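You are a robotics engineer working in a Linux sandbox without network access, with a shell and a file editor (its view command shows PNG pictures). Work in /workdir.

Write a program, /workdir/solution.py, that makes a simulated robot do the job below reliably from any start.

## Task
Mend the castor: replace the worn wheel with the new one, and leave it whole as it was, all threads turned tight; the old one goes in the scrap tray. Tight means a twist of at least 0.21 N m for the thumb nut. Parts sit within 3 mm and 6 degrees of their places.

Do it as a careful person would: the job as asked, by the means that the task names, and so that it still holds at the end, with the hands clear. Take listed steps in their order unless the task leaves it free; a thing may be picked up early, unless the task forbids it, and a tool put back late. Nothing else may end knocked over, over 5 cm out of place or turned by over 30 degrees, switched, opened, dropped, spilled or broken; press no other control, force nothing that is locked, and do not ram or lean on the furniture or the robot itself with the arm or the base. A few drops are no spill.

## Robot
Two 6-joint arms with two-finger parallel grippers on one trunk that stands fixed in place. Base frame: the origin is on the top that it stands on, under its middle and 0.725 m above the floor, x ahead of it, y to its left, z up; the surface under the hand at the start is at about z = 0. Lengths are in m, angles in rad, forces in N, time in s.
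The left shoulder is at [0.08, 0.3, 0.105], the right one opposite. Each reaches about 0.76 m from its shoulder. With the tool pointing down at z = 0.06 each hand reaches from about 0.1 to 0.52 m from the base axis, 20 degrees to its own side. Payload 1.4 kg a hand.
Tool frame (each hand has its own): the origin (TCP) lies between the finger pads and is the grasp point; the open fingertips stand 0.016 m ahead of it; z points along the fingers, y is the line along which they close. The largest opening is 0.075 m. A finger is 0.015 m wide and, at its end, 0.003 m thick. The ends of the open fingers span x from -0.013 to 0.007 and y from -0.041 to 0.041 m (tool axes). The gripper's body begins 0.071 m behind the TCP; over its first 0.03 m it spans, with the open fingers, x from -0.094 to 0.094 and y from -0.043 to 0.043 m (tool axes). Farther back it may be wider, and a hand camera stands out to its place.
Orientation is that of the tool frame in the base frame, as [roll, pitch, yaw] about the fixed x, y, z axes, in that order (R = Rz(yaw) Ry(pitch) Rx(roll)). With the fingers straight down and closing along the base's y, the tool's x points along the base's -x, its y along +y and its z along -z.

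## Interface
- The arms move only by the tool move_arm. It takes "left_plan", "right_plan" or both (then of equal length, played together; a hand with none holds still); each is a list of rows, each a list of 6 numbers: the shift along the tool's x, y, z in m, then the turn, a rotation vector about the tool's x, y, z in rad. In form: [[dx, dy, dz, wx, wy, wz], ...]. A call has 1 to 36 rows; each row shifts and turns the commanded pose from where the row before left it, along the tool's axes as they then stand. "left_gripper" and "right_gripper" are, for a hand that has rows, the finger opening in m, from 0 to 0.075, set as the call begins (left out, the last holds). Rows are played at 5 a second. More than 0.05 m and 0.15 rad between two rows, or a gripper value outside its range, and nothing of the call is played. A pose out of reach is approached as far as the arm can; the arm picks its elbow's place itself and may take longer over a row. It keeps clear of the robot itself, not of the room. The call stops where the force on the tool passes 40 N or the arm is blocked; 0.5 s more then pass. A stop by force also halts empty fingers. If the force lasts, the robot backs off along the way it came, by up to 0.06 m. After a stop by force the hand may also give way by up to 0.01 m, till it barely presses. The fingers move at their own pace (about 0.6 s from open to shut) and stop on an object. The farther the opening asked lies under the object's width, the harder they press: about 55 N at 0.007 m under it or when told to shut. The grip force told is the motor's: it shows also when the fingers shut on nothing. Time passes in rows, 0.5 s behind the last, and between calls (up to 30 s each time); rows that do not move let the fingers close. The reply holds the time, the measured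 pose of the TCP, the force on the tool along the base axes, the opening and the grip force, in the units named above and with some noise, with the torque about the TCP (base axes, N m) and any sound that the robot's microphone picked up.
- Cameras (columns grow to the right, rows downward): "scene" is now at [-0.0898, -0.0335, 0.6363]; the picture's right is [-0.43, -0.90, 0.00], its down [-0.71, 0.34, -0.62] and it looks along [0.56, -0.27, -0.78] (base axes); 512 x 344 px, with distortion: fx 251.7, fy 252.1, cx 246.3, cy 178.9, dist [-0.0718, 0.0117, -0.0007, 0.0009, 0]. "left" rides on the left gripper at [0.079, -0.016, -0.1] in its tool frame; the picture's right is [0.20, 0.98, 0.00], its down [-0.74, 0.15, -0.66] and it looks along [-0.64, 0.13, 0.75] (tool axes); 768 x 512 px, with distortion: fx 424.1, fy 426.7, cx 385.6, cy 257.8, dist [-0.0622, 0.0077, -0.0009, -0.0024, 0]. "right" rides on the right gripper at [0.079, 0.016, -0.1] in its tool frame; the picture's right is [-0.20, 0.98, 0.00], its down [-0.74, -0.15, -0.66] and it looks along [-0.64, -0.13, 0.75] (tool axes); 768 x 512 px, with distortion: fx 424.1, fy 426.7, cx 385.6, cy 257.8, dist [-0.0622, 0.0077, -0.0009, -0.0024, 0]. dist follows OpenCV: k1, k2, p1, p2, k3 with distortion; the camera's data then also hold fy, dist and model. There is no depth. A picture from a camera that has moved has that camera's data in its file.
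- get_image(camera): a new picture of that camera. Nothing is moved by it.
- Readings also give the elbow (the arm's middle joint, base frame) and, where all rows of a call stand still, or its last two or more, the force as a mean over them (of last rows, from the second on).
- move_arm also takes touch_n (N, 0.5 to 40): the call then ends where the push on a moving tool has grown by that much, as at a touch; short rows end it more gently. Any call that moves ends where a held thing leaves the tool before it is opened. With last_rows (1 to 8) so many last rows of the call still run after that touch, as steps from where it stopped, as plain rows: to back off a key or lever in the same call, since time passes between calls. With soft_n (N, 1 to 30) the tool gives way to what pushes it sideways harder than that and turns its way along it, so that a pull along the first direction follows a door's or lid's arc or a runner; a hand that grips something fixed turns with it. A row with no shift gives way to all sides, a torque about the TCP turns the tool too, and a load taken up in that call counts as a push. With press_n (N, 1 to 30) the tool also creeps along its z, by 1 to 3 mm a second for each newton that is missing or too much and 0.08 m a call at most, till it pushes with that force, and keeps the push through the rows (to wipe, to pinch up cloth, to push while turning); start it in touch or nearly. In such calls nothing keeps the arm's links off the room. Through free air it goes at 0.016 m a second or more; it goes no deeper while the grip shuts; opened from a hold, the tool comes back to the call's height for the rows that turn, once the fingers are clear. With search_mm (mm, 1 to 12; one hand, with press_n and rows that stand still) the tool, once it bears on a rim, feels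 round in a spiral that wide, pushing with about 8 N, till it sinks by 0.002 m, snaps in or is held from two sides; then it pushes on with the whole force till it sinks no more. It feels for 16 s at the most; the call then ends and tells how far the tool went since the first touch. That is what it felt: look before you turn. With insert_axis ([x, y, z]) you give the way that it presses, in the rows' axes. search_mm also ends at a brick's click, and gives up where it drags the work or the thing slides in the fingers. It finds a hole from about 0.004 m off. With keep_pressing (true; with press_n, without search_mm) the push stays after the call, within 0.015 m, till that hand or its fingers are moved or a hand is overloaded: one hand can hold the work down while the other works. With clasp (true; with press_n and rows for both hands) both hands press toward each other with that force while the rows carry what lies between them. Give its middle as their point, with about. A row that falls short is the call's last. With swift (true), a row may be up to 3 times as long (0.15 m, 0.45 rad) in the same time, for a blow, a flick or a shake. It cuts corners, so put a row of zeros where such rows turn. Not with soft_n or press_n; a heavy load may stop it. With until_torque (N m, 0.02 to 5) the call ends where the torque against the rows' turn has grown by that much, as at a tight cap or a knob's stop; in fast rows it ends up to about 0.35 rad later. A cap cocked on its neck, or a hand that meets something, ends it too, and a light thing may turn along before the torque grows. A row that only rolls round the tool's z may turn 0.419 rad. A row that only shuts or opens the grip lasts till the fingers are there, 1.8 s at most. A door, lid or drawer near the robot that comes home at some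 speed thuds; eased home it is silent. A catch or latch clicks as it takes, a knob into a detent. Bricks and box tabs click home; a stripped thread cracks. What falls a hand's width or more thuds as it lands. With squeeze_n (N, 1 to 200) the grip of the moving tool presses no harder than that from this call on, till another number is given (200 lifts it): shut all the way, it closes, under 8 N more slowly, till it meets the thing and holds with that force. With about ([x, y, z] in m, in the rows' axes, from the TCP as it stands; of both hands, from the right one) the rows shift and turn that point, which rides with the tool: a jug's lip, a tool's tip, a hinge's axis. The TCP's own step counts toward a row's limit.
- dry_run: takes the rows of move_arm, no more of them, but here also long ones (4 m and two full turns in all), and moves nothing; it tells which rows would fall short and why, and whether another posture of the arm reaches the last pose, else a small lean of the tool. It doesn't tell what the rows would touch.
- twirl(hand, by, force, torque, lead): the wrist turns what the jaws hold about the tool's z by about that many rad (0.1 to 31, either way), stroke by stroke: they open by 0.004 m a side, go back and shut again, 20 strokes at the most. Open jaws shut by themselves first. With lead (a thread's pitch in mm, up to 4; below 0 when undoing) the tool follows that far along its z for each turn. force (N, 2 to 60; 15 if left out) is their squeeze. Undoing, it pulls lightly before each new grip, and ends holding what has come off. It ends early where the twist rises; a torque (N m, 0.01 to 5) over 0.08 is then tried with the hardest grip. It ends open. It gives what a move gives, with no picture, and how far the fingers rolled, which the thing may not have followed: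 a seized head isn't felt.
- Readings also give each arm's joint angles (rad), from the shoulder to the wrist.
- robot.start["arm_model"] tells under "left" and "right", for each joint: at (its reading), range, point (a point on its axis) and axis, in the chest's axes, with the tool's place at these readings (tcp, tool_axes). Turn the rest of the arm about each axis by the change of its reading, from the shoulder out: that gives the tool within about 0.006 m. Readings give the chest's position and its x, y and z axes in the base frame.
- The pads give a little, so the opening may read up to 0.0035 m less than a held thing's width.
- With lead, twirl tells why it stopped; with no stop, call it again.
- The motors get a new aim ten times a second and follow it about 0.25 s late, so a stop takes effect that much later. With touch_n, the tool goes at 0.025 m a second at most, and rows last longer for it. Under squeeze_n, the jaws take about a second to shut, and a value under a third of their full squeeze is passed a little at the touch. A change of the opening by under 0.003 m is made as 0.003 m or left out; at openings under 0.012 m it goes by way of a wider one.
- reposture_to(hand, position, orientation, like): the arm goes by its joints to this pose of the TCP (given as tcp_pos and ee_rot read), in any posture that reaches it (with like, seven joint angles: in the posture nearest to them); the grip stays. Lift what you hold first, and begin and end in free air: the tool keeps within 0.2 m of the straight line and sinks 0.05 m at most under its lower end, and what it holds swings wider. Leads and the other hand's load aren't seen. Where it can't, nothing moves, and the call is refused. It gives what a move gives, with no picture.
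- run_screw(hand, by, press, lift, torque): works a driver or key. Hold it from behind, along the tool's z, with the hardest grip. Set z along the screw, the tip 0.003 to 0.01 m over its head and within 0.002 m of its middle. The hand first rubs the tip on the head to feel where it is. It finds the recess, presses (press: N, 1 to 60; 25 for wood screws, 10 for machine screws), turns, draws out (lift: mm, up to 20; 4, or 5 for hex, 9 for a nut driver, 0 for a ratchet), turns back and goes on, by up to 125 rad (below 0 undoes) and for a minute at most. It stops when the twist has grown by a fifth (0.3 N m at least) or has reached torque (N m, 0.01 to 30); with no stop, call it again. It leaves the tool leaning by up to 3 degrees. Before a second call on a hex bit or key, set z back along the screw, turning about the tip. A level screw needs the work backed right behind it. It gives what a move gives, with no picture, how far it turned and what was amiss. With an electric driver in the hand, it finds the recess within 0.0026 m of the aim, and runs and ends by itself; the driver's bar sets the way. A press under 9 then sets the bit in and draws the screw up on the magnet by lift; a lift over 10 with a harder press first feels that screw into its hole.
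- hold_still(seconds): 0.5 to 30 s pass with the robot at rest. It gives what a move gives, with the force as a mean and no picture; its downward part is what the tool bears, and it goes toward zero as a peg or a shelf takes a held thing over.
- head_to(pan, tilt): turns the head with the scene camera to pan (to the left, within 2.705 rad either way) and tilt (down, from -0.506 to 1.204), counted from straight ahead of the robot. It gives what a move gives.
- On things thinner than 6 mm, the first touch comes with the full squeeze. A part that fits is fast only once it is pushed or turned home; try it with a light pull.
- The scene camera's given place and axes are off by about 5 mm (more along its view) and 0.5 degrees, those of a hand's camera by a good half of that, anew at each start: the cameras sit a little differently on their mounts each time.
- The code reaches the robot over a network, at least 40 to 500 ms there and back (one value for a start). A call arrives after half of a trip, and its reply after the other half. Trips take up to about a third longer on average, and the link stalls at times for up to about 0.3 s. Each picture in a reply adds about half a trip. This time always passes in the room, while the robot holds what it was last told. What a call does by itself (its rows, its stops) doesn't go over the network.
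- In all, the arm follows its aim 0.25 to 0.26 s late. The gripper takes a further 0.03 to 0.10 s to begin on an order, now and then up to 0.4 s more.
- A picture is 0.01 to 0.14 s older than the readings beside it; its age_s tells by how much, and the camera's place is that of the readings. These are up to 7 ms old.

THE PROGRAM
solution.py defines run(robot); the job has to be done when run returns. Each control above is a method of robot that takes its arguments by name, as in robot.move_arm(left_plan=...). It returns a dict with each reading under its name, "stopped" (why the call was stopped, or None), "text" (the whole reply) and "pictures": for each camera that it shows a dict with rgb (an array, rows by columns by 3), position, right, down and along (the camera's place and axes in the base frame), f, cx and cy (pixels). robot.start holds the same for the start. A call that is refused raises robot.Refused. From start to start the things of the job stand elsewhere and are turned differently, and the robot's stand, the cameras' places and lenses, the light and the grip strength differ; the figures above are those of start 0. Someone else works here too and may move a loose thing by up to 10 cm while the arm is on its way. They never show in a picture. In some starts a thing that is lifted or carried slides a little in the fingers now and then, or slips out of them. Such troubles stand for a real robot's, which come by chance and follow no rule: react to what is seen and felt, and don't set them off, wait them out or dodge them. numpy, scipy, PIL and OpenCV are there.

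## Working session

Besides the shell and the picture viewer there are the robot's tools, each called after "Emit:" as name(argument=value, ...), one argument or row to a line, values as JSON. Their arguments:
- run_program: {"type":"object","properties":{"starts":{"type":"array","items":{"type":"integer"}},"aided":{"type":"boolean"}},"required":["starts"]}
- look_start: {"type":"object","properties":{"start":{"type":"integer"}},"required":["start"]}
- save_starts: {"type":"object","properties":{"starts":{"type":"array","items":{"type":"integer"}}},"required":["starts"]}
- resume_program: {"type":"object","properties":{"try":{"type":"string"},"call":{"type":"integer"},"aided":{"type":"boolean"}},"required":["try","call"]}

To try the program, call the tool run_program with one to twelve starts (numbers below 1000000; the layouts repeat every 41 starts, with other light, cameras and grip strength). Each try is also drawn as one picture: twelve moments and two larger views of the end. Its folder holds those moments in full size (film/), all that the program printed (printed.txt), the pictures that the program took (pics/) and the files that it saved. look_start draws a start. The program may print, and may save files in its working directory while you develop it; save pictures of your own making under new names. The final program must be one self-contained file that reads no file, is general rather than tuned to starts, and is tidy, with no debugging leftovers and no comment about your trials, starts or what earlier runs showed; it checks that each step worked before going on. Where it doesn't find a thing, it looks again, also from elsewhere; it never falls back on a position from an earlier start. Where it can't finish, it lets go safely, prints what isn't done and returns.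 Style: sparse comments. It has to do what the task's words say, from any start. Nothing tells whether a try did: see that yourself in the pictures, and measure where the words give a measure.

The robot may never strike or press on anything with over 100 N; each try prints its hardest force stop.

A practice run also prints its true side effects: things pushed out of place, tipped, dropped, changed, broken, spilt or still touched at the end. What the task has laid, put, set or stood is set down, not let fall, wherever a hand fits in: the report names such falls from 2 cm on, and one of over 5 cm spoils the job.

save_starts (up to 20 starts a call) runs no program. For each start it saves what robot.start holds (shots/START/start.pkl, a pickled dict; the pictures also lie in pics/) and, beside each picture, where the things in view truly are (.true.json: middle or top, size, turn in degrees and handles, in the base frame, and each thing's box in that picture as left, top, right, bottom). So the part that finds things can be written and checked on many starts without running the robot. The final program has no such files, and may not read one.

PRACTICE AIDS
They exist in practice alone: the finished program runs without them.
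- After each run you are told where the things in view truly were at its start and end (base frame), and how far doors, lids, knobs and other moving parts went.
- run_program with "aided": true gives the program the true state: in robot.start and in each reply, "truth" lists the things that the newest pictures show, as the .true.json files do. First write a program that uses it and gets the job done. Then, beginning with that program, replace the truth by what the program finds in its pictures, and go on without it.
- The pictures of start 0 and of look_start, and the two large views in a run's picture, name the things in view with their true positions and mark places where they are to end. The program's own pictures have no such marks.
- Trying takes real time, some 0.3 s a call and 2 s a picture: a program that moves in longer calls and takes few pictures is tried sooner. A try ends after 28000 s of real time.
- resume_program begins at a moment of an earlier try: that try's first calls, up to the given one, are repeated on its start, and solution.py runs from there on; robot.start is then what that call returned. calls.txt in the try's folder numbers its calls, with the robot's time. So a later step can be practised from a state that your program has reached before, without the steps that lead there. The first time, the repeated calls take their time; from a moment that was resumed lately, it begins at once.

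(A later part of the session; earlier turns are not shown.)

Emit:
run_program(
  starts=[225,226,227,228,229,230,231,232,233,234,235,236],
)

```text
start 225: the program ran to its end; ended at 1319 s after 802 calls; force stops 0; side effects: none; picture: runs/066_start225/film.png
truly, at the start (base frame, m): new wheel middle [0.263, 0.388, 0.031], turned -151.0 degrees; side plate middle [0.3, -0.059, 0.099], turned -90.0 degrees; thumb nut middle [0.3, -0.103, 0.111], turned -90.0 degrees; thumb nut middle [0.3, -0.015, 0.111], turned -90.0 degrees; yellow axle cap middle [0.3, -0.015, 0.126], turned -90.0 degrees; worn wheel middle [0.3, -0.015, 0.059], turned -90.0 degrees; scrap tray top [0.31, -0.35, 0.013], turned -90.0 degrees; scrap tray middle [0.31, -0.35, 0.023], turned -90.0 degrees; castor fork in its holder middle [0.3, -0.078, 0.068], turned -90.0 degrees; castor leaflet middle [0.573, -0.054, 0.133], turned -85.0 degrees; repair board middle [0.32, -0.015, 0.005], turned -90.0 degrees; yut throwing stick middle [0.43, 0.682, 0.046], turned -90.0 degrees; yut throwing stick middle [0.43, 0.714, 0.046], turned -90.0 degrees; game tray middle [0.43, 0.73, 0.05], turned -180.0 degrees
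truly, at the end (base frame, m): new wheel middle [0.3, -0.015, 0.059], turned 133.0 degrees; side plate middle [0.3, -0.06, 0.099], turned -90.0 degrees; thumb nut middle [0.3, -0.104, 0.111], turned -109.0 degrees; thumb nut middle [0.3, -0.016, 0.111], turned 7.0 degrees; yellow axle cap middle [0.3, -0.016, 0.126], turned -118.0 degrees; worn wheel middle [0.307, -0.349, 0.035], turned -151.0 degrees; scrap tray top [0.31, -0.35, 0.013], turned -90.0 degrees; scrap tray middle [0.31, -0.35, 0.023], turned -90.0 degrees; castor fork in its holder middle [0.3, -0.078, 0.068], turned -90.0 degrees; ginger sweet carton back flap middle [0.365, -0.645, 0.215], turned to 106.0 degrees (shut 0.0, open 108.0); repair board middle [0.32, -0.015, 0.005], turned -90.0 degrees; yut throwing stick middle [0.43, 0.682, 0.046], turned -90.0 degrees; ginger sweet carton left flap middle [0.274, -0.78, 0.216], turned to 100.0 degrees (shut 0.0, open 108.0); yut throwing stick middle [0.43, 0.714, 0.046], turned -90.0 degrees
truly, parts that move: ginger sweet carton left flap turns from 0 (shut) to 108 (open) degrees: 100 at the start, 100 to 100 on the way, 100 at the end; ginger sweet carton back flap turns from 0 (shut) to 108 (open) degrees: 106 at the start, 106 to 106 on the way, 106 at the end
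The castor has its new wheel, and the worn one is in the scrap tray.

start 226: the program ran to its end; ended at 1126 s after 755 calls; force stops 0; side effects: none; picture: runs/066_start226/film.png
truly, at the start (base frame, m): new wheel middle [0.196, 0.38, 0.029], turned -113.0 degrees; side plate middle [0.3, 0.041, 0.099], turned -90.0 degrees; thumb nut middle [0.3, -0.003, 0.111], turned -90.0 degrees; thumb nut middle [0.3, 0.085, 0.111], turned -90.0 degrees; yellow axle cap middle [0.3, 0.085, 0.126], turned -90.0 degrees; worn wheel middle [0.3, 0.085, 0.059], turned -90.0 degrees; scrap tray top [0.31, -0.25, 0.013], turned -90.0 degrees; scrap tray middle [0.31, -0.25, 0.023], turned -90.0 degrees; repair board middle [0.32, 0.085, 0.005], turned -90.0 degrees; castor leaflet middle [0.573, 0.058, 0.133], turned -93.0 degrees; castor fork in its holder middle [0.3, 0.022, 0.068], turned -90.0 degrees; mackerel tin middle [0.67, -0.65, 0.115], turned -10.0 degrees
truly, at the end (base frame, m): new wheel middle [0.299, 0.085, 0.059], turned 85.0 degrees; side plate middle [0.299, 0.042, 0.099], turned -90.0 degrees; thumb nut middle [0.299, -0.003, 0.111], turned 9.0 degrees; thumb nut middle [0.299, 0.085, 0.111], turned 31.0 degrees; yellow axle cap middle [0.299, 0.085, 0.126], turned -60.0 degrees; worn wheel middle [0.311, -0.253, 0.035], turned -138.0 degrees; scrap tray top [0.31, -0.25, 0.013], turned -90.0 degrees; scrap tray middle [0.31, -0.25, 0.023], turned -90.0 degrees; ginger sweet carton back flap middle [0.365, -0.545, 0.215], turned to 106.0 degrees (shut 0.0, open 108.0); repair board middle [0.32, 0.085, 0.005], turned -90.0 degrees; ginger sweet carton left flap middle [0.274, -0.68, 0.216], turned to 100.0 degrees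 (shut 0.0, open 108.0); ginger sweet bag middle [0.364, -0.682, 0.132], turned 0.0 degrees; ginger sweet carton middle [0.365, -0.68, 0.125], turned 0.0 degrees; castor fork in its holder middle [0.299, 0.022, 0.068], turned -90.0 degrees
truly, parts that move: ginger sweet carton back flap turns from 0 (shut) to 108 (open) degrees: 106 at the start, 106 to 106 on the way, 106 at the end; ginger sweet carton left flap turns from 0 (shut) to 108 (open) degrees: 100 at the start, 100 to 100 on the way, 100 at the end
The castor has its new wheel, and the worn one is in the scrap tray.

start 227: the program ran to its end; ended at 1216 s after 747 calls; force stops 0; side effects: none; picture: runs/066_start227/film.png
truly, at the start (base frame, m): new wheel middle [0.232, 0.397, 0.031], turned -179.0 degrees; side plate middle [0.25, -0.009, 0.099], turned -90.0 degrees; thumb nut middle [0.25, -0.053, 0.111], turned -90.0 degrees; thumb nut middle [0.25, 0.035, 0.111], turned -90.0 degrees; yellow axle cap middle [0.25, 0.035, 0.126], turned -90.0 degrees; worn wheel middle [0.25, 0.035, 0.059], turned -90.0 degrees; scrap tray top [0.26, -0.3, 0.013], turned -90.0 degrees; scrap tray middle [0.26, -0.3, 0.023], turned -90.0 degrees; castor leaflet middle [0.505, 0.019, 0.133], turned -89.0 degrees; castor fork in its holder middle [0.25, -0.028, 0.068], turned -90.0 degrees; repair board middle [0.27, 0.035, 0.005], turned -90.0 degrees; ginger sweet carton back flap middle [0.315, -0.595, 0.215], turned to 106.0 degrees (shut 0.0, open 108.0); ginger sweet carton right flap middle [0.404, -0.73, 0.216], turned to 98.0 degrees (shut 0.0, open 108.0); ginger sweet carton middle [0.315, -0.73, 0.125], turned 0.0 degrees; yut throwing stick middle [0.38, 0.732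, 0.046], turned -90.0 degrees; ginger sweet bag middle [0.314, -0.732, 0.132], turned 0.0 degrees
truly, at the end (base frame, m): new wheel middle [0.25, 0.035, 0.059], turned 74.0 degrees; side plate middle [0.25, -0.009, 0.099], turned -90.0 degrees; thumb nut middle [0.25, -0.053, 0.111], turned 10.0 degrees; thumb nut middle [0.25, 0.035, 0.111], turned 39.0 degrees; yellow axle cap middle [0.25, 0.035, 0.126], turned -61.0 degrees; worn wheel middle [0.259, -0.3, 0.035], turned -150.0 degrees; scrap tray top [0.26, -0.3, 0.013], turned -90.0 degrees; scrap tray middle [0.26, -0.3, 0.023], turned -90.0 degrees; ginger sweet carton back flap middle [0.315, -0.595, 0.215], turned to 106.0 degrees (shut 0.0, open 108.0); castor fork in its holder middle [0.25, -0.027, 0.068], turned -90.0 degrees; repair board middle [0.27, 0.035, 0.005], turned -90.0 degrees; ginger sweet bag middle [0.314, -0.732, 0.132], turned 0.0 degrees; ginger sweet carton middle [0.315, -0.73, 0.125], turned 0.0 degrees; yut throwing stick middle [0.38, 0.732, 0.046], turned -90.0 degrees; castor leaflet middle [0.505, 0.019, 0.133], turned -89.0 degrees
truly, parts that move: ginger sweet carton back flap turns from 0 (shut) to 108 (open) degrees: 106 at the start, 106 to 106 on the way, 106 at the end; ginger sweet carton right flap turns from 0 (shut) to 108 (open) degrees: 98 at the start, 98 to 98 on the way, 98 at the end; ginger sweet carton left flap turns from 0 (shut) to 108 (open) degrees: 100 at the start, 100 to 100 on the way, 100 at the end
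The castor has its new wheel, and the worn one is in the scrap tray.

start 228: the program ran to its end; ended at 1076 s after 727 calls; force stops 0; side effects: none; picture: runs/066_start228/film.png
truly, at the start (base frame, m): new wheel middle [0.246, 0.391, 0.031], turned -125.0 degrees; side plate middle [0.3, -0.059, 0.099], turned -90.0 degrees; thumb nut middle [0.3, -0.103, 0.111], turned -90.0 degrees; thumb nut middle [0.3, -0.015, 0.111], turned -90.0 degrees; yellow axle cap middle [0.3, -0.015, 0.126], turned -90.0 degrees; worn wheel middle [0.3, -0.015, 0.059], turned -90.0 degrees; scrap tray top [0.31, -0.35, 0.013], turned -90.0 degrees; scrap tray middle [0.31, -0.35, 0.023], turned -90.0 degrees; castor fork in its holder middle [0.3, -0.078, 0.068], turned -90.0 degrees; castor leaflet middle [0.587, 0.078, 0.133], turned -93.0 degrees; repair board middle [0.32, -0.015, 0.005], turned -90.0 degrees; yut throwing stick middle [0.43, 0.682, 0.046], turned -90.0 degrees; yut throwing stick middle [0.43, 0.714, 0.046], turned -90.0 degrees; game tray middle [0.43, 0.73, 0.05], turned -180.0 degrees
truly, at the end (base frame, m): new wheel middle [0.3, -0.015, 0.059], turned 98.0 degrees; side plate middle [0.3, -0.059, 0.099], turned -90.0 degrees; thumb nut middle [0.3, -0.103, 0.111], turned 41.0 degrees; thumb nut middle [0.3, -0.015, 0.111], turned -52.0 degrees; yellow axle cap middle [0.3, -0.015, 0.126], turned -119.0 degrees; worn wheel middle [0.31, -0.349, 0.035], turned -155.0 degrees; scrap tray top [0.31, -0.35, 0.013], turned -90.0 degrees; scrap tray middle [0.31, -0.35, 0.023], turned -90.0 degrees; castor fork in its holder middle [0.3, -0.078, 0.068], turned -90.0 degrees; ginger sweet carton back flap middle [0.365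, -0.645, 0.215], turned to 106.0 degrees (shut 0.0, open 108.0); repair board middle [0.32, -0.015, 0.005], turned -90.0 degrees; yut throwing stick middle [0.43, 0.682, 0.046], turned -90.0 degrees; yut throwing stick middle [0.43, 0.714, 0.046], turned -90.0 degrees; ginger sweet carton left flap middle [0.274, -0.78, 0.216], turned to 100.0 degrees (shut 0.0, open 108.0)
truly, parts that move: ginger sweet carton left flap turns from 0 (shut) to 108 (open) degrees: 100 at the start, 100 to 100 on the way, 100 at the end; ginger sweet carton back flap turns from 0 (shut) to 108 (open) degrees: 106 at the start, 106 to 106 on the way, 106 at the end
The castor has its new wheel, and the worn one is in the scrap tray.

start 229: the program ran to its end; ended at 1343 s after 727 calls; force stops 0; side effects: none; picture: runs/066_start229/film.png
truly, at the start (base frame, m): new wheel middle [0.263, 0.031, 0.031], turned 98.0 degrees; side plate middle [0.3, -0.159, 0.099], turned -90.0 degrees; thumb nut middle [0.3, -0.203, 0.111], turned -90.0 degrees; thumb nut middle [0.3, -0.115, 0.111], turned -90.0 degrees; yellow axle cap middle [0.3, -0.115, 0.126], turned -90.0 degrees; worn wheel middle [0.3, -0.115, 0.059], turned -90.0 degrees; castor fork in its holder middle [0.3, -0.178, 0.068], turned -90.0 degrees; scrap tray middle [0.31, -0.45, 0.023], turned -90.0 degrees; repair board middle [0.32, -0.115, 0.005], turned -90.0 degrees; castor leaflet middle [0.608, -0.172, 0.133], turned -83.0 degrees; yut throwing stick middle [0.43, 0.582, 0.046], turned -90.0 degrees; yut throwing stick middle [0.43, 0.614, 0.046], turned -90.0 degrees; game tray middle [0.43, 0.63, 0.05], turned -180.0 degrees; new year envelope middle [0.65, 0.65, 0.036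], its own corners [[0.597, 0.564, 0.035], [0.687, 0.556, 0.035], [0.703, 0.736, 0.035], [0.613, 0.744, 0.035]], 100% lying open
truly, at the end (base frame, m): new wheel middle [0.299, -0.116, 0.059], turned 77.0 degrees; white spacer middle [0.299, -0.115, 0.087], turned -162.0 degrees; side plate middle [0.299, -0.16, 0.099], turned -90.0 degrees; thumb nut middle [0.3, -0.203, 0.111], turned 24.0 degrees; thumb nut middle [0.3, -0.115, 0.111], turned 26.0 degrees; yellow axle cap middle [0.3, -0.115, 0.126], turned -119.0 degrees; worn wheel middle [0.308, -0.449, 0.035], turned -156.0 degrees; scrap tray top [0.31, -0.45, 0.013], turned -90.0 degrees; scrap tray middle [0.31, -0.45, 0.023], turned -90.0 degrees; castor fork in its holder middle [0.3, -0.178, 0.068], turned -90.0 degrees; repair board middle [0.32, -0.115, 0.005], turned -90.0 degrees; yut throwing stick middle [0.43, 0.614, 0.046], turned -90.0 degrees; game tray middle [0.43, 0.63, 0.05], turned -180.0 degrees; yut throwing stick middle [0.43, 0.646, 0.046], turned -90.0 degrees; yut throwing stick middle [0.43, 0.678, 0.046], turned -90.0 degrees; castor leaflet middle [0.608, -0.172, 0.133], turned -83.0 degrees
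truly, parts that move: ginger sweet carton back flap turns from 0 (shut) to 108 (open) degrees: 106 at the start, 106 to 106 on the way, 106 at the end
The castor has its new wheel, and the worn one is in the scrap tray.

start 230: the program ran to its end; ended at 1417 s after 790 calls; force stops 0; side effects: none; picture: runs/066_start230/film.png
truly, at the start (base frame, m): new wheel middle [0.221, 0.041, 0.031], turned 12.0 degrees; side plate middle [0.3, -0.159, 0.099], turned -90.0 degrees; thumb nut middle [0.3, -0.203, 0.111], turned -90.0 degrees; thumb nut middle [0.3, -0.115, 0.111], turned -90.0 degrees; yellow axle cap middle [0.3, -0.115, 0.126], turned -90.0 degrees; worn wheel middle [0.3, -0.115, 0.059], turned -90.0 degrees; scrap tray top [0.31, -0.45, 0.013], turned -90.0 degrees; castor fork in its holder middle [0.3, -0.178, 0.068], turned -90.0 degrees; castor leaflet middle [0.589, -0.236, 0.133], turned -95.0 degrees; scrap tray middle [0.31, -0.45, 0.023], turned -90.0 degrees; repair board middle [0.32, -0.115, 0.005], turned -90.0 degrees; yut throwing stick middle [0.43, 0.582, 0.046], turned -90.0 degrees; yut throwing stick middle [0.43, 0.614, 0.046], turned -90.0 degrees; game tray middle [0.43, 0.63, 0.05], turned -180.0 degrees; new year envelope middle [0.65, 0.65, 0.036], its own corners [[0.597, 0.564, 0.035], [0.687, 0.556, 0.035], [0.703, 0.736, 0.035], [0.613, 0.744, 0.035]], 100% lying open
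truly, at the end (base frame, m): new wheel middle [0.299, -0.116, 0.059], turned -16.0 degrees; white spacer middle [0.299, -0.116, 0.087], turned 31.0 degrees; side plate middle [0.299, -0.16, 0.099], turned -90.0 degrees; thumb nut middle [0.299, -0.204, 0.111], turned 34.0 degrees; thumb nut middle [0.299, -0.116, 0.111], turned 118.0 degrees; yellow axle cap middle [0.299, -0.116, 0.126], turned -86.0 degrees; worn wheel middle [0.307, -0.448, 0.035], turned -154.0 degrees; scrap tray top [0.31, -0.45, 0.013], turned -90.0 degrees; scrap tray middle [0.31, -0.45, 0.023], turned -90.0 degrees; castor fork in its holder middle [0.299, -0.178, 0.068], turned -90.0 degrees; repair board middle [0.32, -0.115, 0.005], turned -90.0 degrees; game tray middle [0.43, 0.63, 0.05], turned -180.0 degrees; castor leaflet middle [0.589, -0.236, 0.133], turned -95.0 degrees; yut throwing stick middle [0.43, 0.646, 0.046], turned -90.0 degrees; yut throwing stick middle [0.43, 0.678, 0.046], turned -90.0 degrees
truly, parts that move: ginger sweet carton back flap turns from 0 (shut) to 108 (open) degrees: 106 at the start, 106 to 106 on the way, 106 at the end; ginger sweet carton left flap turns from 0 (shut) to 108 (open) degrees: 100 at the start, 100 to 100 on the way, 100 at the end
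Trying again: the axle nut slipped out of the fingers.
Trying again: the axle nut slipped out of the fingers.
Trying again: the axle nut slipped out of the fingers.
The castor has its new wheel, and the worn one is in the scrap tray.

start 231: the program ran to its end; ended at 1170 s after 723 calls; force stops 0; side effects: none; picture: runs/066_start231/film.png
truly, at the start (base frame, m): new wheel middle [0.257, 0.42, 0.031], turned 147.0 degrees; side plate middle [0.3, 0.041, 0.099], turned -90.0 degrees; thumb nut middle [0.3, -0.003, 0.111], turned -90.0 degrees; thumb nut middle [0.3, 0.085, 0.111], turned -90.0 degrees; yellow axle cap middle [0.3, 0.085, 0.126], turned -90.0 degrees; worn wheel middle [0.3, 0.085, 0.059], turned -90.0 degrees; scrap tray top [0.31, -0.25, 0.013], turned -90.0 degrees; scrap tray middle [0.31, -0.25, 0.023], turned -90.0 degrees; repair board middle [0.32, 0.085, 0.005], turned -90.0 degrees; castor fork in its holder middle [0.3, 0.022, 0.068], turned -90.0 degrees; castor leaflet middle [0.586, 0.011, 0.133], turned -88.0 degrees; ginger sweet carton middle [0.365, -0.68, 0.125], turned 0.0 degrees; mackerel tin middle [0.67, -0.65, 0.115], turned -10.0 degrees
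truly, at the end (base frame, m): new wheel middle [0.3, 0.085, 0.059], turned 76.0 degrees; side plate middle [0.299, 0.042, 0.099], turned -90.0 degrees; thumb nut middle [0.3, -0.003, 0.111], turned 33.0 degrees; thumb nut middle [0.3, 0.085, 0.111], turned 35.0 degrees; yellow axle cap middle [0.3, 0.085, 0.126], turned -91.0 degrees; worn wheel middle [0.308, -0.252, 0.035], turned -138.0 degrees; scrap tray top [0.31, -0.25, 0.013], turned -90.0 degrees; scrap tray middle [0.31, -0.25, 0.023], turned -90.0 degrees; ginger sweet carton back flap middle [0.365, -0.545, 0.215], turned to 106.0 degrees (shut 0.0, open 108.0); repair board middle [0.32, 0.085, 0.005], turned -90.0 degrees; ginger sweet carton left flap middle [0.274, -0.68, 0.216], turned to 100.0 degrees (shut 0.0, open 108.0); ginger sweet bag middle [0.364, -0.682, 0.132], turned 0.0 degrees; ginger sweet carton middle [0.365, -0.68, 0.125], turned 0.0 degrees; castor fork in its holder middle [0.3, 0.023, 0.068], turned -90.0 degrees
truly, parts that move: ginger sweet carton back flap turns from 0 (shut) to 108 (open) degrees: 106 at the start, 106 to 106 on the way, 106 at the end; ginger sweet carton right flap turns from 0 (shut) to 108 (open) degrees: 98 at the start, 98 to 98 on the way, 98 at the end; ginger sweet carton left flap turns from 0 (shut) to 108 (open) degrees: 100 at the start, 100 to 100 on the way, 100 at the end
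The castor has its new wheel, and the worn one is in the scrap tray.

start 232: the program ran to its end; ended at 1103 s after 757 calls; force stops 0; side effects: none; picture: runs/066_start232/film.png
truly, at the start (base frame, m): new wheel middle [0.236, 0.425, 0.031], turned 130.0 degrees; side plate middle [0.3, 0.041, 0.099], turned -90.0 degrees; thumb nut middle [0.3, -0.003, 0.111], turned -90.0 degrees; thumb nut middle [0.3, 0.085, 0.111], turned -90.0 degrees; yellow axle cap middle [0.3, 0.085, 0.126], turned -90.0 degrees; worn wheel middle [0.3, 0.085, 0.059], turned -90.0 degrees; scrap tray top [0.31, -0.25, 0.013], turned -90.0 degrees; scrap tray middle [0.31, -0.25, 0.023], turned -90.0 degrees; repair board middle [0.32, 0.085, 0.005], turned -90.0 degrees; ginger sweet carton back flap middle [0.365, -0.545, 0.215], turned to 106.0 degrees (shut 0.0, open 108.0); castor fork in its holder middle [0.3, 0.022, 0.068], turned -90.0 degrees; castor leaflet middle [0.611, 0.008, 0.133], turned -91.0 degrees; ginger sweet carton middle [0.365, -0.68, 0.125], turned 0.0 degrees; ginger sweet bag middle [0.364, -0.682, 0.132], turned 0.0 degrees; ginger sweet carton left flap middle [0.274, -0.68, 0.216], turned to 100.0 degrees (shut 0.0, open 108.0); mackerel tin middle [0.67, -0.65, 0.115], turned -10.0 degrees
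truly, at the end (base frame, m): new wheel middle [0.3, 0.085, 0.059], turned 52.0 degrees; side plate middle [0.299, 0.041, 0.099], turned -90.0 degrees; thumb nut middle [0.3, -0.003, 0.111], turned 36.0 degrees; thumb nut middle [0.3, 0.085, 0.111], turned 61.0 degrees; yellow axle cap middle [0.3, 0.085, 0.126], turned -60.0 degrees; worn wheel middle [0.307, -0.25, 0.035], turned -138.0 degrees; scrap tray top [0.31, -0.25, 0.013], turned -90.0 degrees; scrap tray middle [0.31, -0.25, 0.023], turned -90.0 degrees; ginger sweet carton back flap middle [0.365, -0.545, 0.215], turned to 106.0 degrees (shut 0.0, open 108.0); repair board middle [0.32, 0.085, 0.005], turned -90.0 degrees; ginger sweet carton left flap middle [0.274, -0.68, 0.216], turned to 100.0 degrees (shut 0.0, open 108.0); ginger sweet bag middle [0.364, -0.682, 0.132], turned 0.0 degrees; ginger sweet carton middle [0.365, -0.68, 0.125], turned 0.0 degrees; castor fork in its holder middle [0.3, 0.022, 0.068], turned -90.0 degrees; ginger sweet carton right flap middle [0.454, -0.68, 0.216], turned to 98.0 degrees (shut 0.0, open 108.0)
truly, parts that move: ginger sweet carton back flap turns from 0 (shut) to 108 (open) degrees: 106 at the start, 106 to 106 on the way, 106 at the end; ginger sweet carton left flap turns from 0 (shut) to 108 (open) degrees: 100 at the start, 100 to 100 on the way, 100 at the end; ginger sweet carton right flap turns from 0 (shut) to 108 (open) degrees: 98 at the start, 98 to 98 on the way, 98 at the end
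Trying again: the new wheel slipped out of the fingers.
The castor has its new wheel, and the worn one is in the scrap tray.

start 233: the program ran to its end; ended at 1062 s after 727 calls; force stops 0; side effects: none; picture: runs/066_start233/film.png
truly, at the start (base frame, m): new wheel middle [0.281, 0.351, 0.031], turned 159.0 degrees; side plate middle [0.3, 0.041, 0.099], turned -90.0 degrees; thumb nut middle [0.3, -0.003, 0.111], turned -90.0 degrees; thumb nut middle [0.3, 0.085, 0.111], turned -90.0 degrees; yellow axle cap middle [0.3, 0.085, 0.126], turned -90.0 degrees; worn wheel middle [0.3, 0.085, 0.059], turned -90.0 degrees; scrap tray top [0.31, -0.25, 0.013], turned -90.0 degrees; scrap tray middle [0.31, -0.25, 0.023], turned -90.0 degrees; castor leaflet middle [0.565, 0.192, 0.133], turned -94.0 degrees; repair board middle [0.32, 0.085, 0.005], turned -90.0 degrees; castor fork in its holder middle [0.3, 0.022, 0.068], turned -90.0 degrees; ginger sweet carton middle [0.365, -0.68, 0.125], turned 0.0 degrees; mackerel tin middle [0.67, -0.65, 0.115], turned -10.0 degrees
truly, at the end (base frame, m): new wheel middle [0.3, 0.085, 0.059], turned 104.0 degrees; side plate middle [0.3, 0.041, 0.099], turned -90.0 degrees; thumb nut middle [0.3, -0.003, 0.111], turned 40.0 degrees; thumb nut middle [0.3, 0.085, 0.111], turned 67.0 degrees; yellow axle cap middle [0.3, 0.085, 0.126], turned -59.0 degrees; worn wheel middle [0.312, -0.251, 0.035], turned -138.0 degrees; scrap tray top [0.31, -0.25, 0.013], turned -90.0 degrees; scrap tray middle [0.31, -0.25, 0.023], turned -90.0 degrees; ginger sweet carton back flap middle [0.365, -0.545, 0.215], turned to 106.0 degrees (shut 0.0, open 108.0); repair board middle [0.32,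 0.085, 0.005], turned -90.0 degrees; ginger sweet carton left flap middle [0.274, -0.68, 0.216], turned to 100.0 degrees (shut 0.0, open 108.0); ginger sweet bag middle [0.364, -0.682, 0.132], turned 0.0 degrees; ginger sweet carton middle [0.365, -0.68, 0.125], turned 0.0 degrees; castor fork in its holder middle [0.3, 0.023, 0.068], turned -90.0 degrees; castor leaflet middle [0.565, 0.192, 0.133], turned -94.0 degrees
truly, parts that move: ginger sweet carton back flap turns from 0 (shut) to 108 (open) degrees: 106 at the start, 106 to 106 on the way, 106 at the end; ginger sweet carton right flap turns from 0 (shut) to 108 (open) degrees: 98 at the start, 98 to 98 on the way, 98 at the end; ginger sweet carton left flap turns from 0 (shut) to 108 (open) degrees: 100 at the start, 100 to 100 on the way, 100 at the end
The castor has its new wheel, and the worn one is in the scrap tray.

start 234: the program ran to its end; ended at 1217 s after 762 calls; force stops 0; side effects: none; picture: runs/066_start234/film.png
truly, at the start (base frame, m): new wheel middle [0.273, 0.437, 0.031], turned -21.0 degrees; side plate middle [0.3, -0.059, 0.099], turned -90.0 degrees; thumb nut middle [0.3, -0.103, 0.111], turned -90.0 degrees; thumb nut middle [0.3, -0.015, 0.111], turned -90.0 degrees; yellow axle cap middle [0.3, -0.015, 0.126], turned -90.0 degrees; worn wheel middle [0.3, -0.015, 0.059], turned -90.0 degrees; scrap tray top [0.31, -0.35, 0.013], turned -90.0 degrees; scrap tray middle [0.31, -0.35, 0.023], turned -90.0 degrees; castor fork in its holder middle [0.3, -0.078, 0.068], turned -90.0 degrees; repair board middle [0.32, -0.015, 0.005], turned -90.0 degrees; castor leaflet middle [0.609, 0.036, 0.133], turned -95.0 degrees; yut throwing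 stick middle [0.43, 0.682, 0.046], turned -90.0 degrees; yut throwing stick middle [0.43, 0.714, 0.046], turned -90.0 degrees; game tray middle [0.43, 0.73, 0.05], turned -180.0 degrees
truly, at the end (base frame, m): new wheel middle [0.3, -0.015, 0.059], turned -89.0 degrees; side plate middle [0.3, -0.06, 0.099], turned -90.0 degrees; thumb nut middle [0.3, -0.103, 0.111], turned 42.0 degrees; thumb nut middle [0.3, -0.015, 0.111], turned 7.0 degrees; yellow axle cap middle [0.3, -0.015, 0.126], turned -93.0 degrees; worn wheel middle [0.309, -0.346, 0.035], turned -153.0 degrees; scrap tray top [0.31, -0.35, 0.013], turned -90.0 degrees; scrap tray middle [0.31, -0.35, 0.023], turned -90.0 degrees; castor fork in its holder middle [0.3, -0.078, 0.068], turned -90.0 degrees; ginger sweet carton back flap middle [0.365, -0.645, 0.215], turned to 106.0 degrees (shut 0.0, open 108.0); repair board middle [0.32, -0.015, 0.005], turned -90.0 degrees; yut throwing stick middle [0.43, 0.682, 0.046], turned -90.0 degrees; ginger sweet carton left flap middle [0.274, -0.78, 0.216], turned to 100.0 degrees (shut 0.0, open 108.0); yut throwing stick middle [0.43, 0.714, 0.046], turned -90.0 degrees
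truly, parts that move: ginger sweet carton left flap turns from 0 (shut) to 108 (open) degrees: 100 at the start, 100 to 100 on the way, 100 at the end; ginger sweet carton back flap turns from 0 (shut) to 108 (open) degrees: 106 at the start, 106 to 106 on the way, 106 at the end
Trying again: the new wheel slipped out of the fingers.
The castor has its new wheel, and the worn one is in the scrap tray.

start 235: the program ran to its end; ended at 1242 s after 728 calls; force stops 0; side effects: none; picture: runs/066_start235/film.png
truly, at the start (base frame, m): new wheel middle [0.225, 0.35, 0.031], turned 119.0 degrees; side plate middle [0.3, -0.059, 0.099], turned -90.0 degrees; thumb nut middle [0.3, -0.103, 0.111], turned -90.0 degrees; thumb nut middle [0.3, -0.015, 0.111], turned -90.0 degrees; yellow axle cap middle [0.3, -0.015, 0.126], turned -90.0 degrees; worn wheel middle [0.3, -0.015, 0.059], turned -90.0 degrees; scrap tray top [0.31, -0.35, 0.013], turned -90.0 degrees; scrap tray middle [0.31, -0.35, 0.023], turned -90.0 degrees; castor fork in its holder middle [0.3, -0.078, 0.068], turned -90.0 degrees; repair board middle [0.32, -0.015, 0.005], turned -90.0 degrees; castor leaflet middle [0.599, 0.031, 0.133], turned -86.0 degrees; yut throwing stick middle [0.43, 0.682, 0.046], turned -90.0 degrees; yut throwing stick middle [0.43, 0.714, 0.046], turned -90.0 degrees; game tray middle [0.43, 0.73, 0.05], turned -180.0 degrees
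truly, at the end (base frame, m): new wheel middle [0.3, -0.015, 0.059], turned -12.0 degrees; side plate middle [0.299, -0.059, 0.099], turned -90.0 degrees; thumb nut middle [0.3, -0.103, 0.111], turned -48.0 degrees; thumb nut middle [0.3, -0.015, 0.111], turned -6.0 degrees; yellow axle cap middle [0.3, -0.015, 0.126], turned -92.0 degrees; worn wheel middle [0.312, -0.351, 0.035], turned -151.0 degrees; scrap tray top [0.31, -0.35, 0.013], turned -90.0 degrees; scrap tray middle [0.31, -0.35, 0.023], turned -90.0 degrees; castor fork in its holder middle [0.3, -0.078, 0.068], turned -90.0 degrees; ginger sweet carton back flap middle [0.365, -0.645, 0.215], turned to 106.0 degrees (shut 0.0, open 108.0); repair board middle [0.32, -0.015, 0.005], turned -90.0 degrees; yut throwing stick middle [0.43, 0.682, 0.046], turned -90.0 degrees; ginger sweet carton left flap middle [0.274, -0.78, 0.216], turned to 100.0 degrees (shut 0.0, open 108.0); yut throwing stick middle [0.43, 0.714, 0.046], turned -90.0 degrees
truly, parts that move: ginger sweet carton left flap turns from 0 (shut) to 108 (open) degrees: 100 at the start, 100 to 100 on the way, 100 at the end; ginger sweet carton back flap turns from 0 (shut) to 108 (open) degrees: 106 at the start, 106 to 106 on the way, 106 at the end
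The castor has its new wheel, and the worn one is in the scrap tray.

start 236: the program ran to its end; ended at 1399 s after 885 calls; force stops 0; side effects: none; picture: runs/066_start236/film.png
truly, at the start (base frame, m): new wheel middle [0.28, 0.358, 0.028], turned -105.0 degrees; side plate middle [0.3, -0.159, 0.099], turned -90.0 degrees; thumb nut middle [0.3, -0.203, 0.111], turned -90.0 degrees; thumb nut middle [0.3, -0.115, 0.111], turned -90.0 degrees; yellow axle cap middle [0.3, -0.115, 0.126], turned -90.0 degrees; worn wheel middle [0.3, -0.115, 0.059], turned -90.0 degrees; castor fork in its holder middle [0.3, -0.178, 0.068], turned -90.0 degrees; scrap tray middle [0.31, -0.45, 0.023], turned -90.0 degrees; repair board middle [0.32, -0.115, 0.005], turned -90.0 degrees; castor leaflet middle [0.58, -0.083, 0.133], turned -82.0 degrees; yut throwing stick middle [0.43, 0.582, 0.046], turned -90.0 degrees; yut throwing stick middle [0.43, 0.614, 0.046], turned -90.0 degrees; game tray middle [0.43, 0.63, 0.05], turned -180.0 degrees; yut throwing stick middle [0.43, 0.646, 0.046], turned -90.0 degrees; yut throwing stick middle [0.43, 0.678, 0.046], turned -90.0 degrees; new year envelope middle [0.65, 0.65, 0.036], its own corners [[0.597, 0.564, 0.035], [0.687, 0.556, 0.035], [0.703, 0.736, 0.035], [0.613, 0.744, 0.035]], 100% lying open
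truly, at the end (base frame, m): new wheel middle [0.3, -0.117, 0.059], turned -165.0 degrees; side plate middle [0.3, -0.161, 0.099], turned -90.0 degrees; thumb nut middle [0.3, -0.204, 0.111], turned 159.0 degrees; thumb nut middle [0.3, -0.116, 0.111], turned 39.0 degrees; yellow axle cap middle [0.3, -0.116, 0.126], turned -119.0 degrees; worn wheel middle [0.31, -0.45, 0.035], turned -157.0 degrees; scrap tray top [0.31, -0.451, 0.013], turned -90.0 degrees; scrap tray middle [0.31, -0.451, 0.023], turned -90.0 degrees; castor fork in its holder middle [0.3, -0.179, 0.068], turned -90.0 degrees; repair board middle [0.32, -0.116, 0.005], turned -90.0 degrees; yut throwing stick middle [0.43, 0.614, 0.046], turned -90.0 degrees; game tray middle [0.43, 0.63, 0.05], turned -180.0 degrees; yut throwing stick middle [0.43, 0.646, 0.046], turned -90.0 degrees; yut throwing stick middle [0.43, 0.678, 0.046], turned -90.0 degrees; castor leaflet middle [0.58, -0.083, 0.133], turned -82.0 degrees
truly, parts that move: ginger sweet carton back flap turns from 0 (shut) to 108 (open) degrees: 106 at the start, 106 to 106 on the way, 106 at the end
Trying again: the new wheel does not go on.
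The castor has its new wheel, and the worn one is in the scrap tray.
```

```bash
cd /workdir && cp solution.py solution_066.py && rm -rf sol_v10 && cp -r sol sol_v10 && cat dev/pp.py; ls runs/066_start230 runs/066_start230/pics | head -20; head -5 runs/066_start230/calls.txt; cat runs/066_start230/printed.txt
```

```text
import sys,glob,os
from PIL import Image,ImageDraw
d='/workdir/runs/'+sys.argv[1]; cols=int(sys.argv[2]); sc=float(sys.argv[3]); box=None if sys.argv[4]=='-' else tuple(map(int,sys.argv[4].split(',')))
T={int(l.split()[0]):l.split()[1] for l in open(d+'/calls.txt') if l.strip()[0].isdigit()}
fs={int(os.path.basename(f).split('_')[0]):f for f in glob.glob(d+'/pics/*.png')}
G=[int(l.split()[0]) for l in open(d+'/calls.txt') if 'get_image' in l]; o=[fs[k] for k in sorted(fs) if k>0]; assert len(o)==len(G),(len(o),len(G)); fs=dict(zip(G,o))
ks=[]
for a in sys.argv[5:]:
    if '-' in a: lo,hi=map(int,a.split('-')); ks+=[k for k in sorted(fs) if lo<=k<=hi]
    else: ks.append(int(a))
ims=[]
for k in ks:
    im=Image.open(fs[k]).convert('RGB'); im=im.crop(box) if box else im; im=im.resize((int(im.width*sc),int(im.height*sc)),Image.LANCZOS)
    ImageDraw.Draw(im).text((3,3),'%d %s t=%s'%(k,os.path.basename(fs[k]).split('_')[1][:-4],T.get(k)),fill=(255,255,0)); ims.append(im)
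w,h=ims[0].size; M=Image.new('RGB',(w*cols,h*((len(ims)+cols-1)//cols)))
for i,im in enumerate(ims): M.paste(im,(i%cols*w,i//cols*h))
M.save('/workdir/pics/m.png'); print(ks,M.size)
runs/066_start230:
calls.txt
film
film.png
pics
printed.txt
solution.py

runs/066_start230/pics:
000_left.json
000_left.png
000_right.json
000_right.png
000_scene.json
000_scene.png
009_scene.json
009_scene.png
013_left.json
013_left.png
017_left.json
1 1.9 s move_arm
2 3.7 s move_arm
3 4.8 s move_arm
4 6.2 s move_arm
5 8.0 s move_arm
Trying again: the axle nut slipped out of the fingers.
Trying again: the axle nut slipped out of the fingers.
Trying again: the axle nut slipped out of the fingers.
The castor has its new wheel, and the worn one is in the scrap tray.
```

View /workdir/runs/066_start230/film.png

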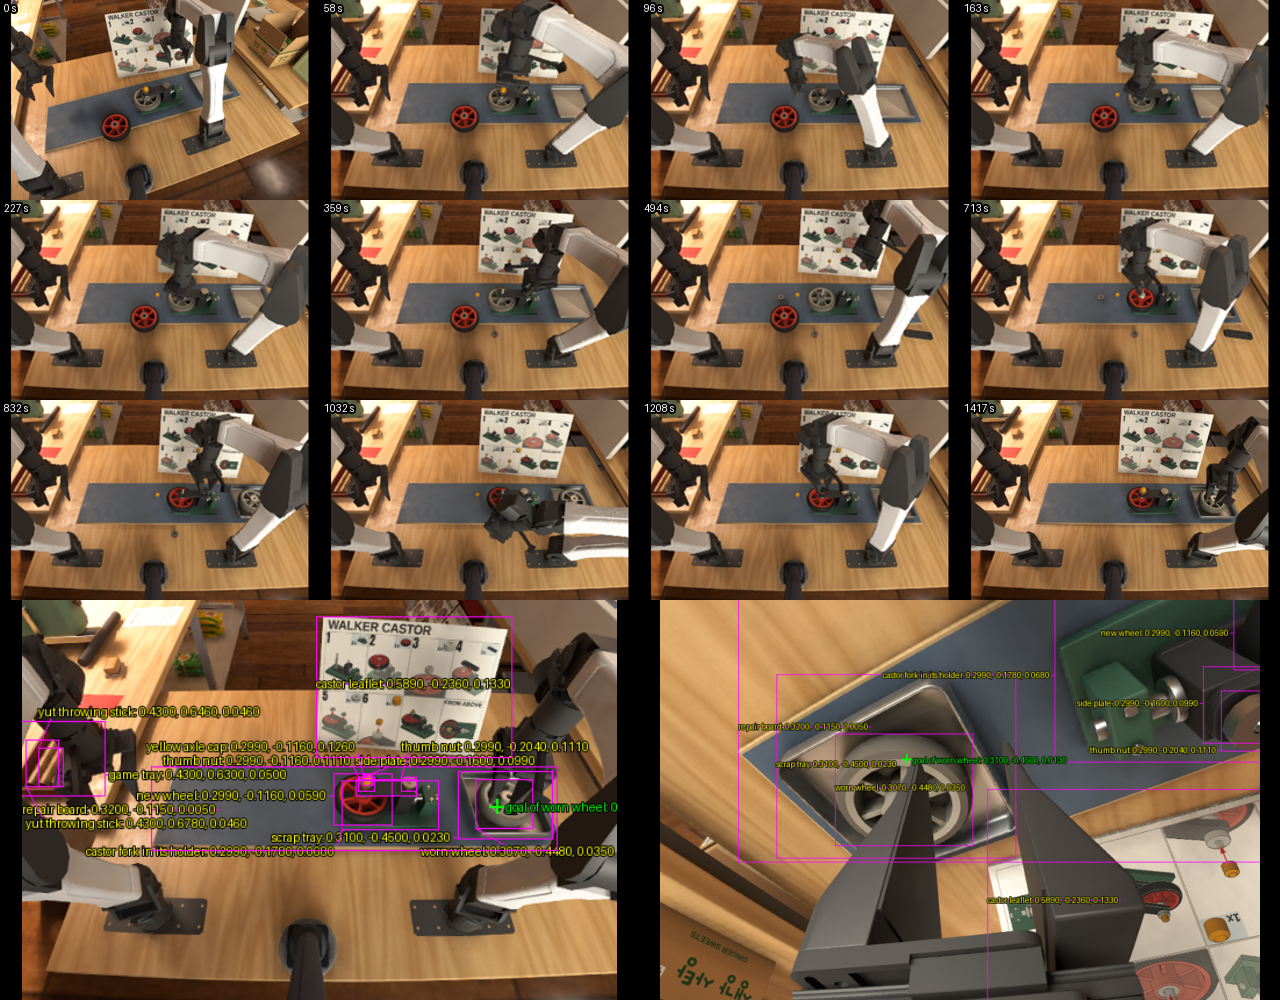

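```bash
cd /workdir && grep get_image runs/066_start230/calls.txt | awk '{printf "%s:%s ",$1,$2}'; echo; echo; grep get_image runs/066_start236/calls.txt | awk '{printf "%s:%s ",$1,$2}'
```

```text
8:10.8 11:25.5 14:30.2 17:35.4 20:39.3 25:48.5 28:53.4 31:59.2 34:63.0 37:67.3 40:74.0 42:76.5 45:80.3 50:89.0 63:103.2 67:109.6 69:112.0 127:245.1 129:247.4 132:251.2 140:264.5 143:268.0 146:272.9 148:275.4 200:395.1 202:397.5 205:401.2 210:411.2 223:425.8 227:434.3 229:436.5 233:441.1 238:455.5 251:469.8 255:480.2 257:482.3 260:485.9 265:496.8 279:512.5 283:520.4 286:526.1 288:528.5 291:532.4 296:546.1 315:566.8 319:576.2 321:579.1 325:583.9 328:589.4 333:597.3 335:599.8 339:604.7 345:611.0 376:646.7 380:655.5 382:658.8 385:662.7 388:668.6 393:677.9 400:684.9 425:712.8 429:721.7 432:726.1 435:730.0 438:735.5 443:747.5 449:753.7 470:777.0 474:783.3 476:787.0 478:790.0 481:796.0 486:805.0 493:811.8 505:826.1 507:827.8 509:830.2 561:974.3 565:984.0 567:988.1 570:993.0 573:999.4 581:1014.5 584:1018.1 587:1027.2 591:1036.9 594:1042.0 598:1048.2 601:1054.0 609:1069.2 612:1072.7 615:1082.4 622:1101.9 624:1106.1 627:1110.8 630:1117.1 635:1133.2 646:1147.8 650:1156.3 653:1160.8 657:1166.0 660:1171.8 665:1181.7 671:1187.9 683:1201.3 685:1203.2 687:1205.6 740:1351.6 744:1357.2 746:1361.0 749:1365.0 752:1370.9 757:1378.2 764:1385.2 781:1403.7 785:1409.5 787:1412.3 

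8:10.4 11:24.0 14:28.6 17:33.6 20:38.8 25:45.6 28:50.1 31:54.9 34:60.2 37:66.2 39:68.4 42:72.2 47:80.7 60:94.9 64:100.8 66:103.0 119:222.0 121:224.2 124:227.8 129:236.1 142:250.1 146:257.2 148:259.4 201:377.6 203:379.8 207:384.1 212:392.0 226:406.4 230:413.1 232:415.1 236:419.2 241:429.2 253:442.2 257:450.1 259:452.2 263:456.6 268:467.4 280:479.9 284:488.2 287:493.9 289:496.2 292:500.1 297:513.4 318:535.6 324:545.2 326:548.1 328:550.4 331:555.3 336:564.9 338:567.4 342:572.3 344:574.8 383:618.7 414:655.6 441:689.0 445:695.9 458:709.9 464:723.3 467:727.3 469:730.4 472:736.2 477:744.5 479:746.9 483:751.8 489:758.0 525:797.4 529:803.9 531:806.9 535:811.5 538:817.5 543:824.7 550:831.1 575:857.9 579:864.7 581:867.8 583:870.4 586:875.9 591:883.8 597:889.8 618:912.2 622:921.1 625:925.8 628:929.2 631:934.5 636:943.2 643:949.9 655:962.8 657:964.3 659:966.6 711:1110.4 715:1116.3 717:1119.5 719:1122.4 722:1127.6 727:1134.7 733:1140.4 748:1155.9 750:1157.5 752:1159.8 804:1302.0 808:1307.7 810:1311.0 814:1315.7 820:1327.9 825:1335.2 829:1339.1 877:1388.2 880:1392.2 882:1394.9 
```

```bash
cd /workdir && python3 dev/pp.py 066_start230 4 0.42 - 570 573 581 584 587 598 601 609 612 615 627 630 635 646 657 660 && cp pics/m.png pics/m1.png && python3 dev/pp.py 066_start236 3 0.6 - 331 336 338 342 344 383 414 441 445 && cp pics/m.png pics/m2.png
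```

```text
[570, 573, 581, 584, 587, 598, 601, 609, 612, 615, 627, 630, 635, 646, 657, 660] (1288, 860)
[331, 336, 338, 342, 344, 383, 414, 441, 445] (1380, 921)
```

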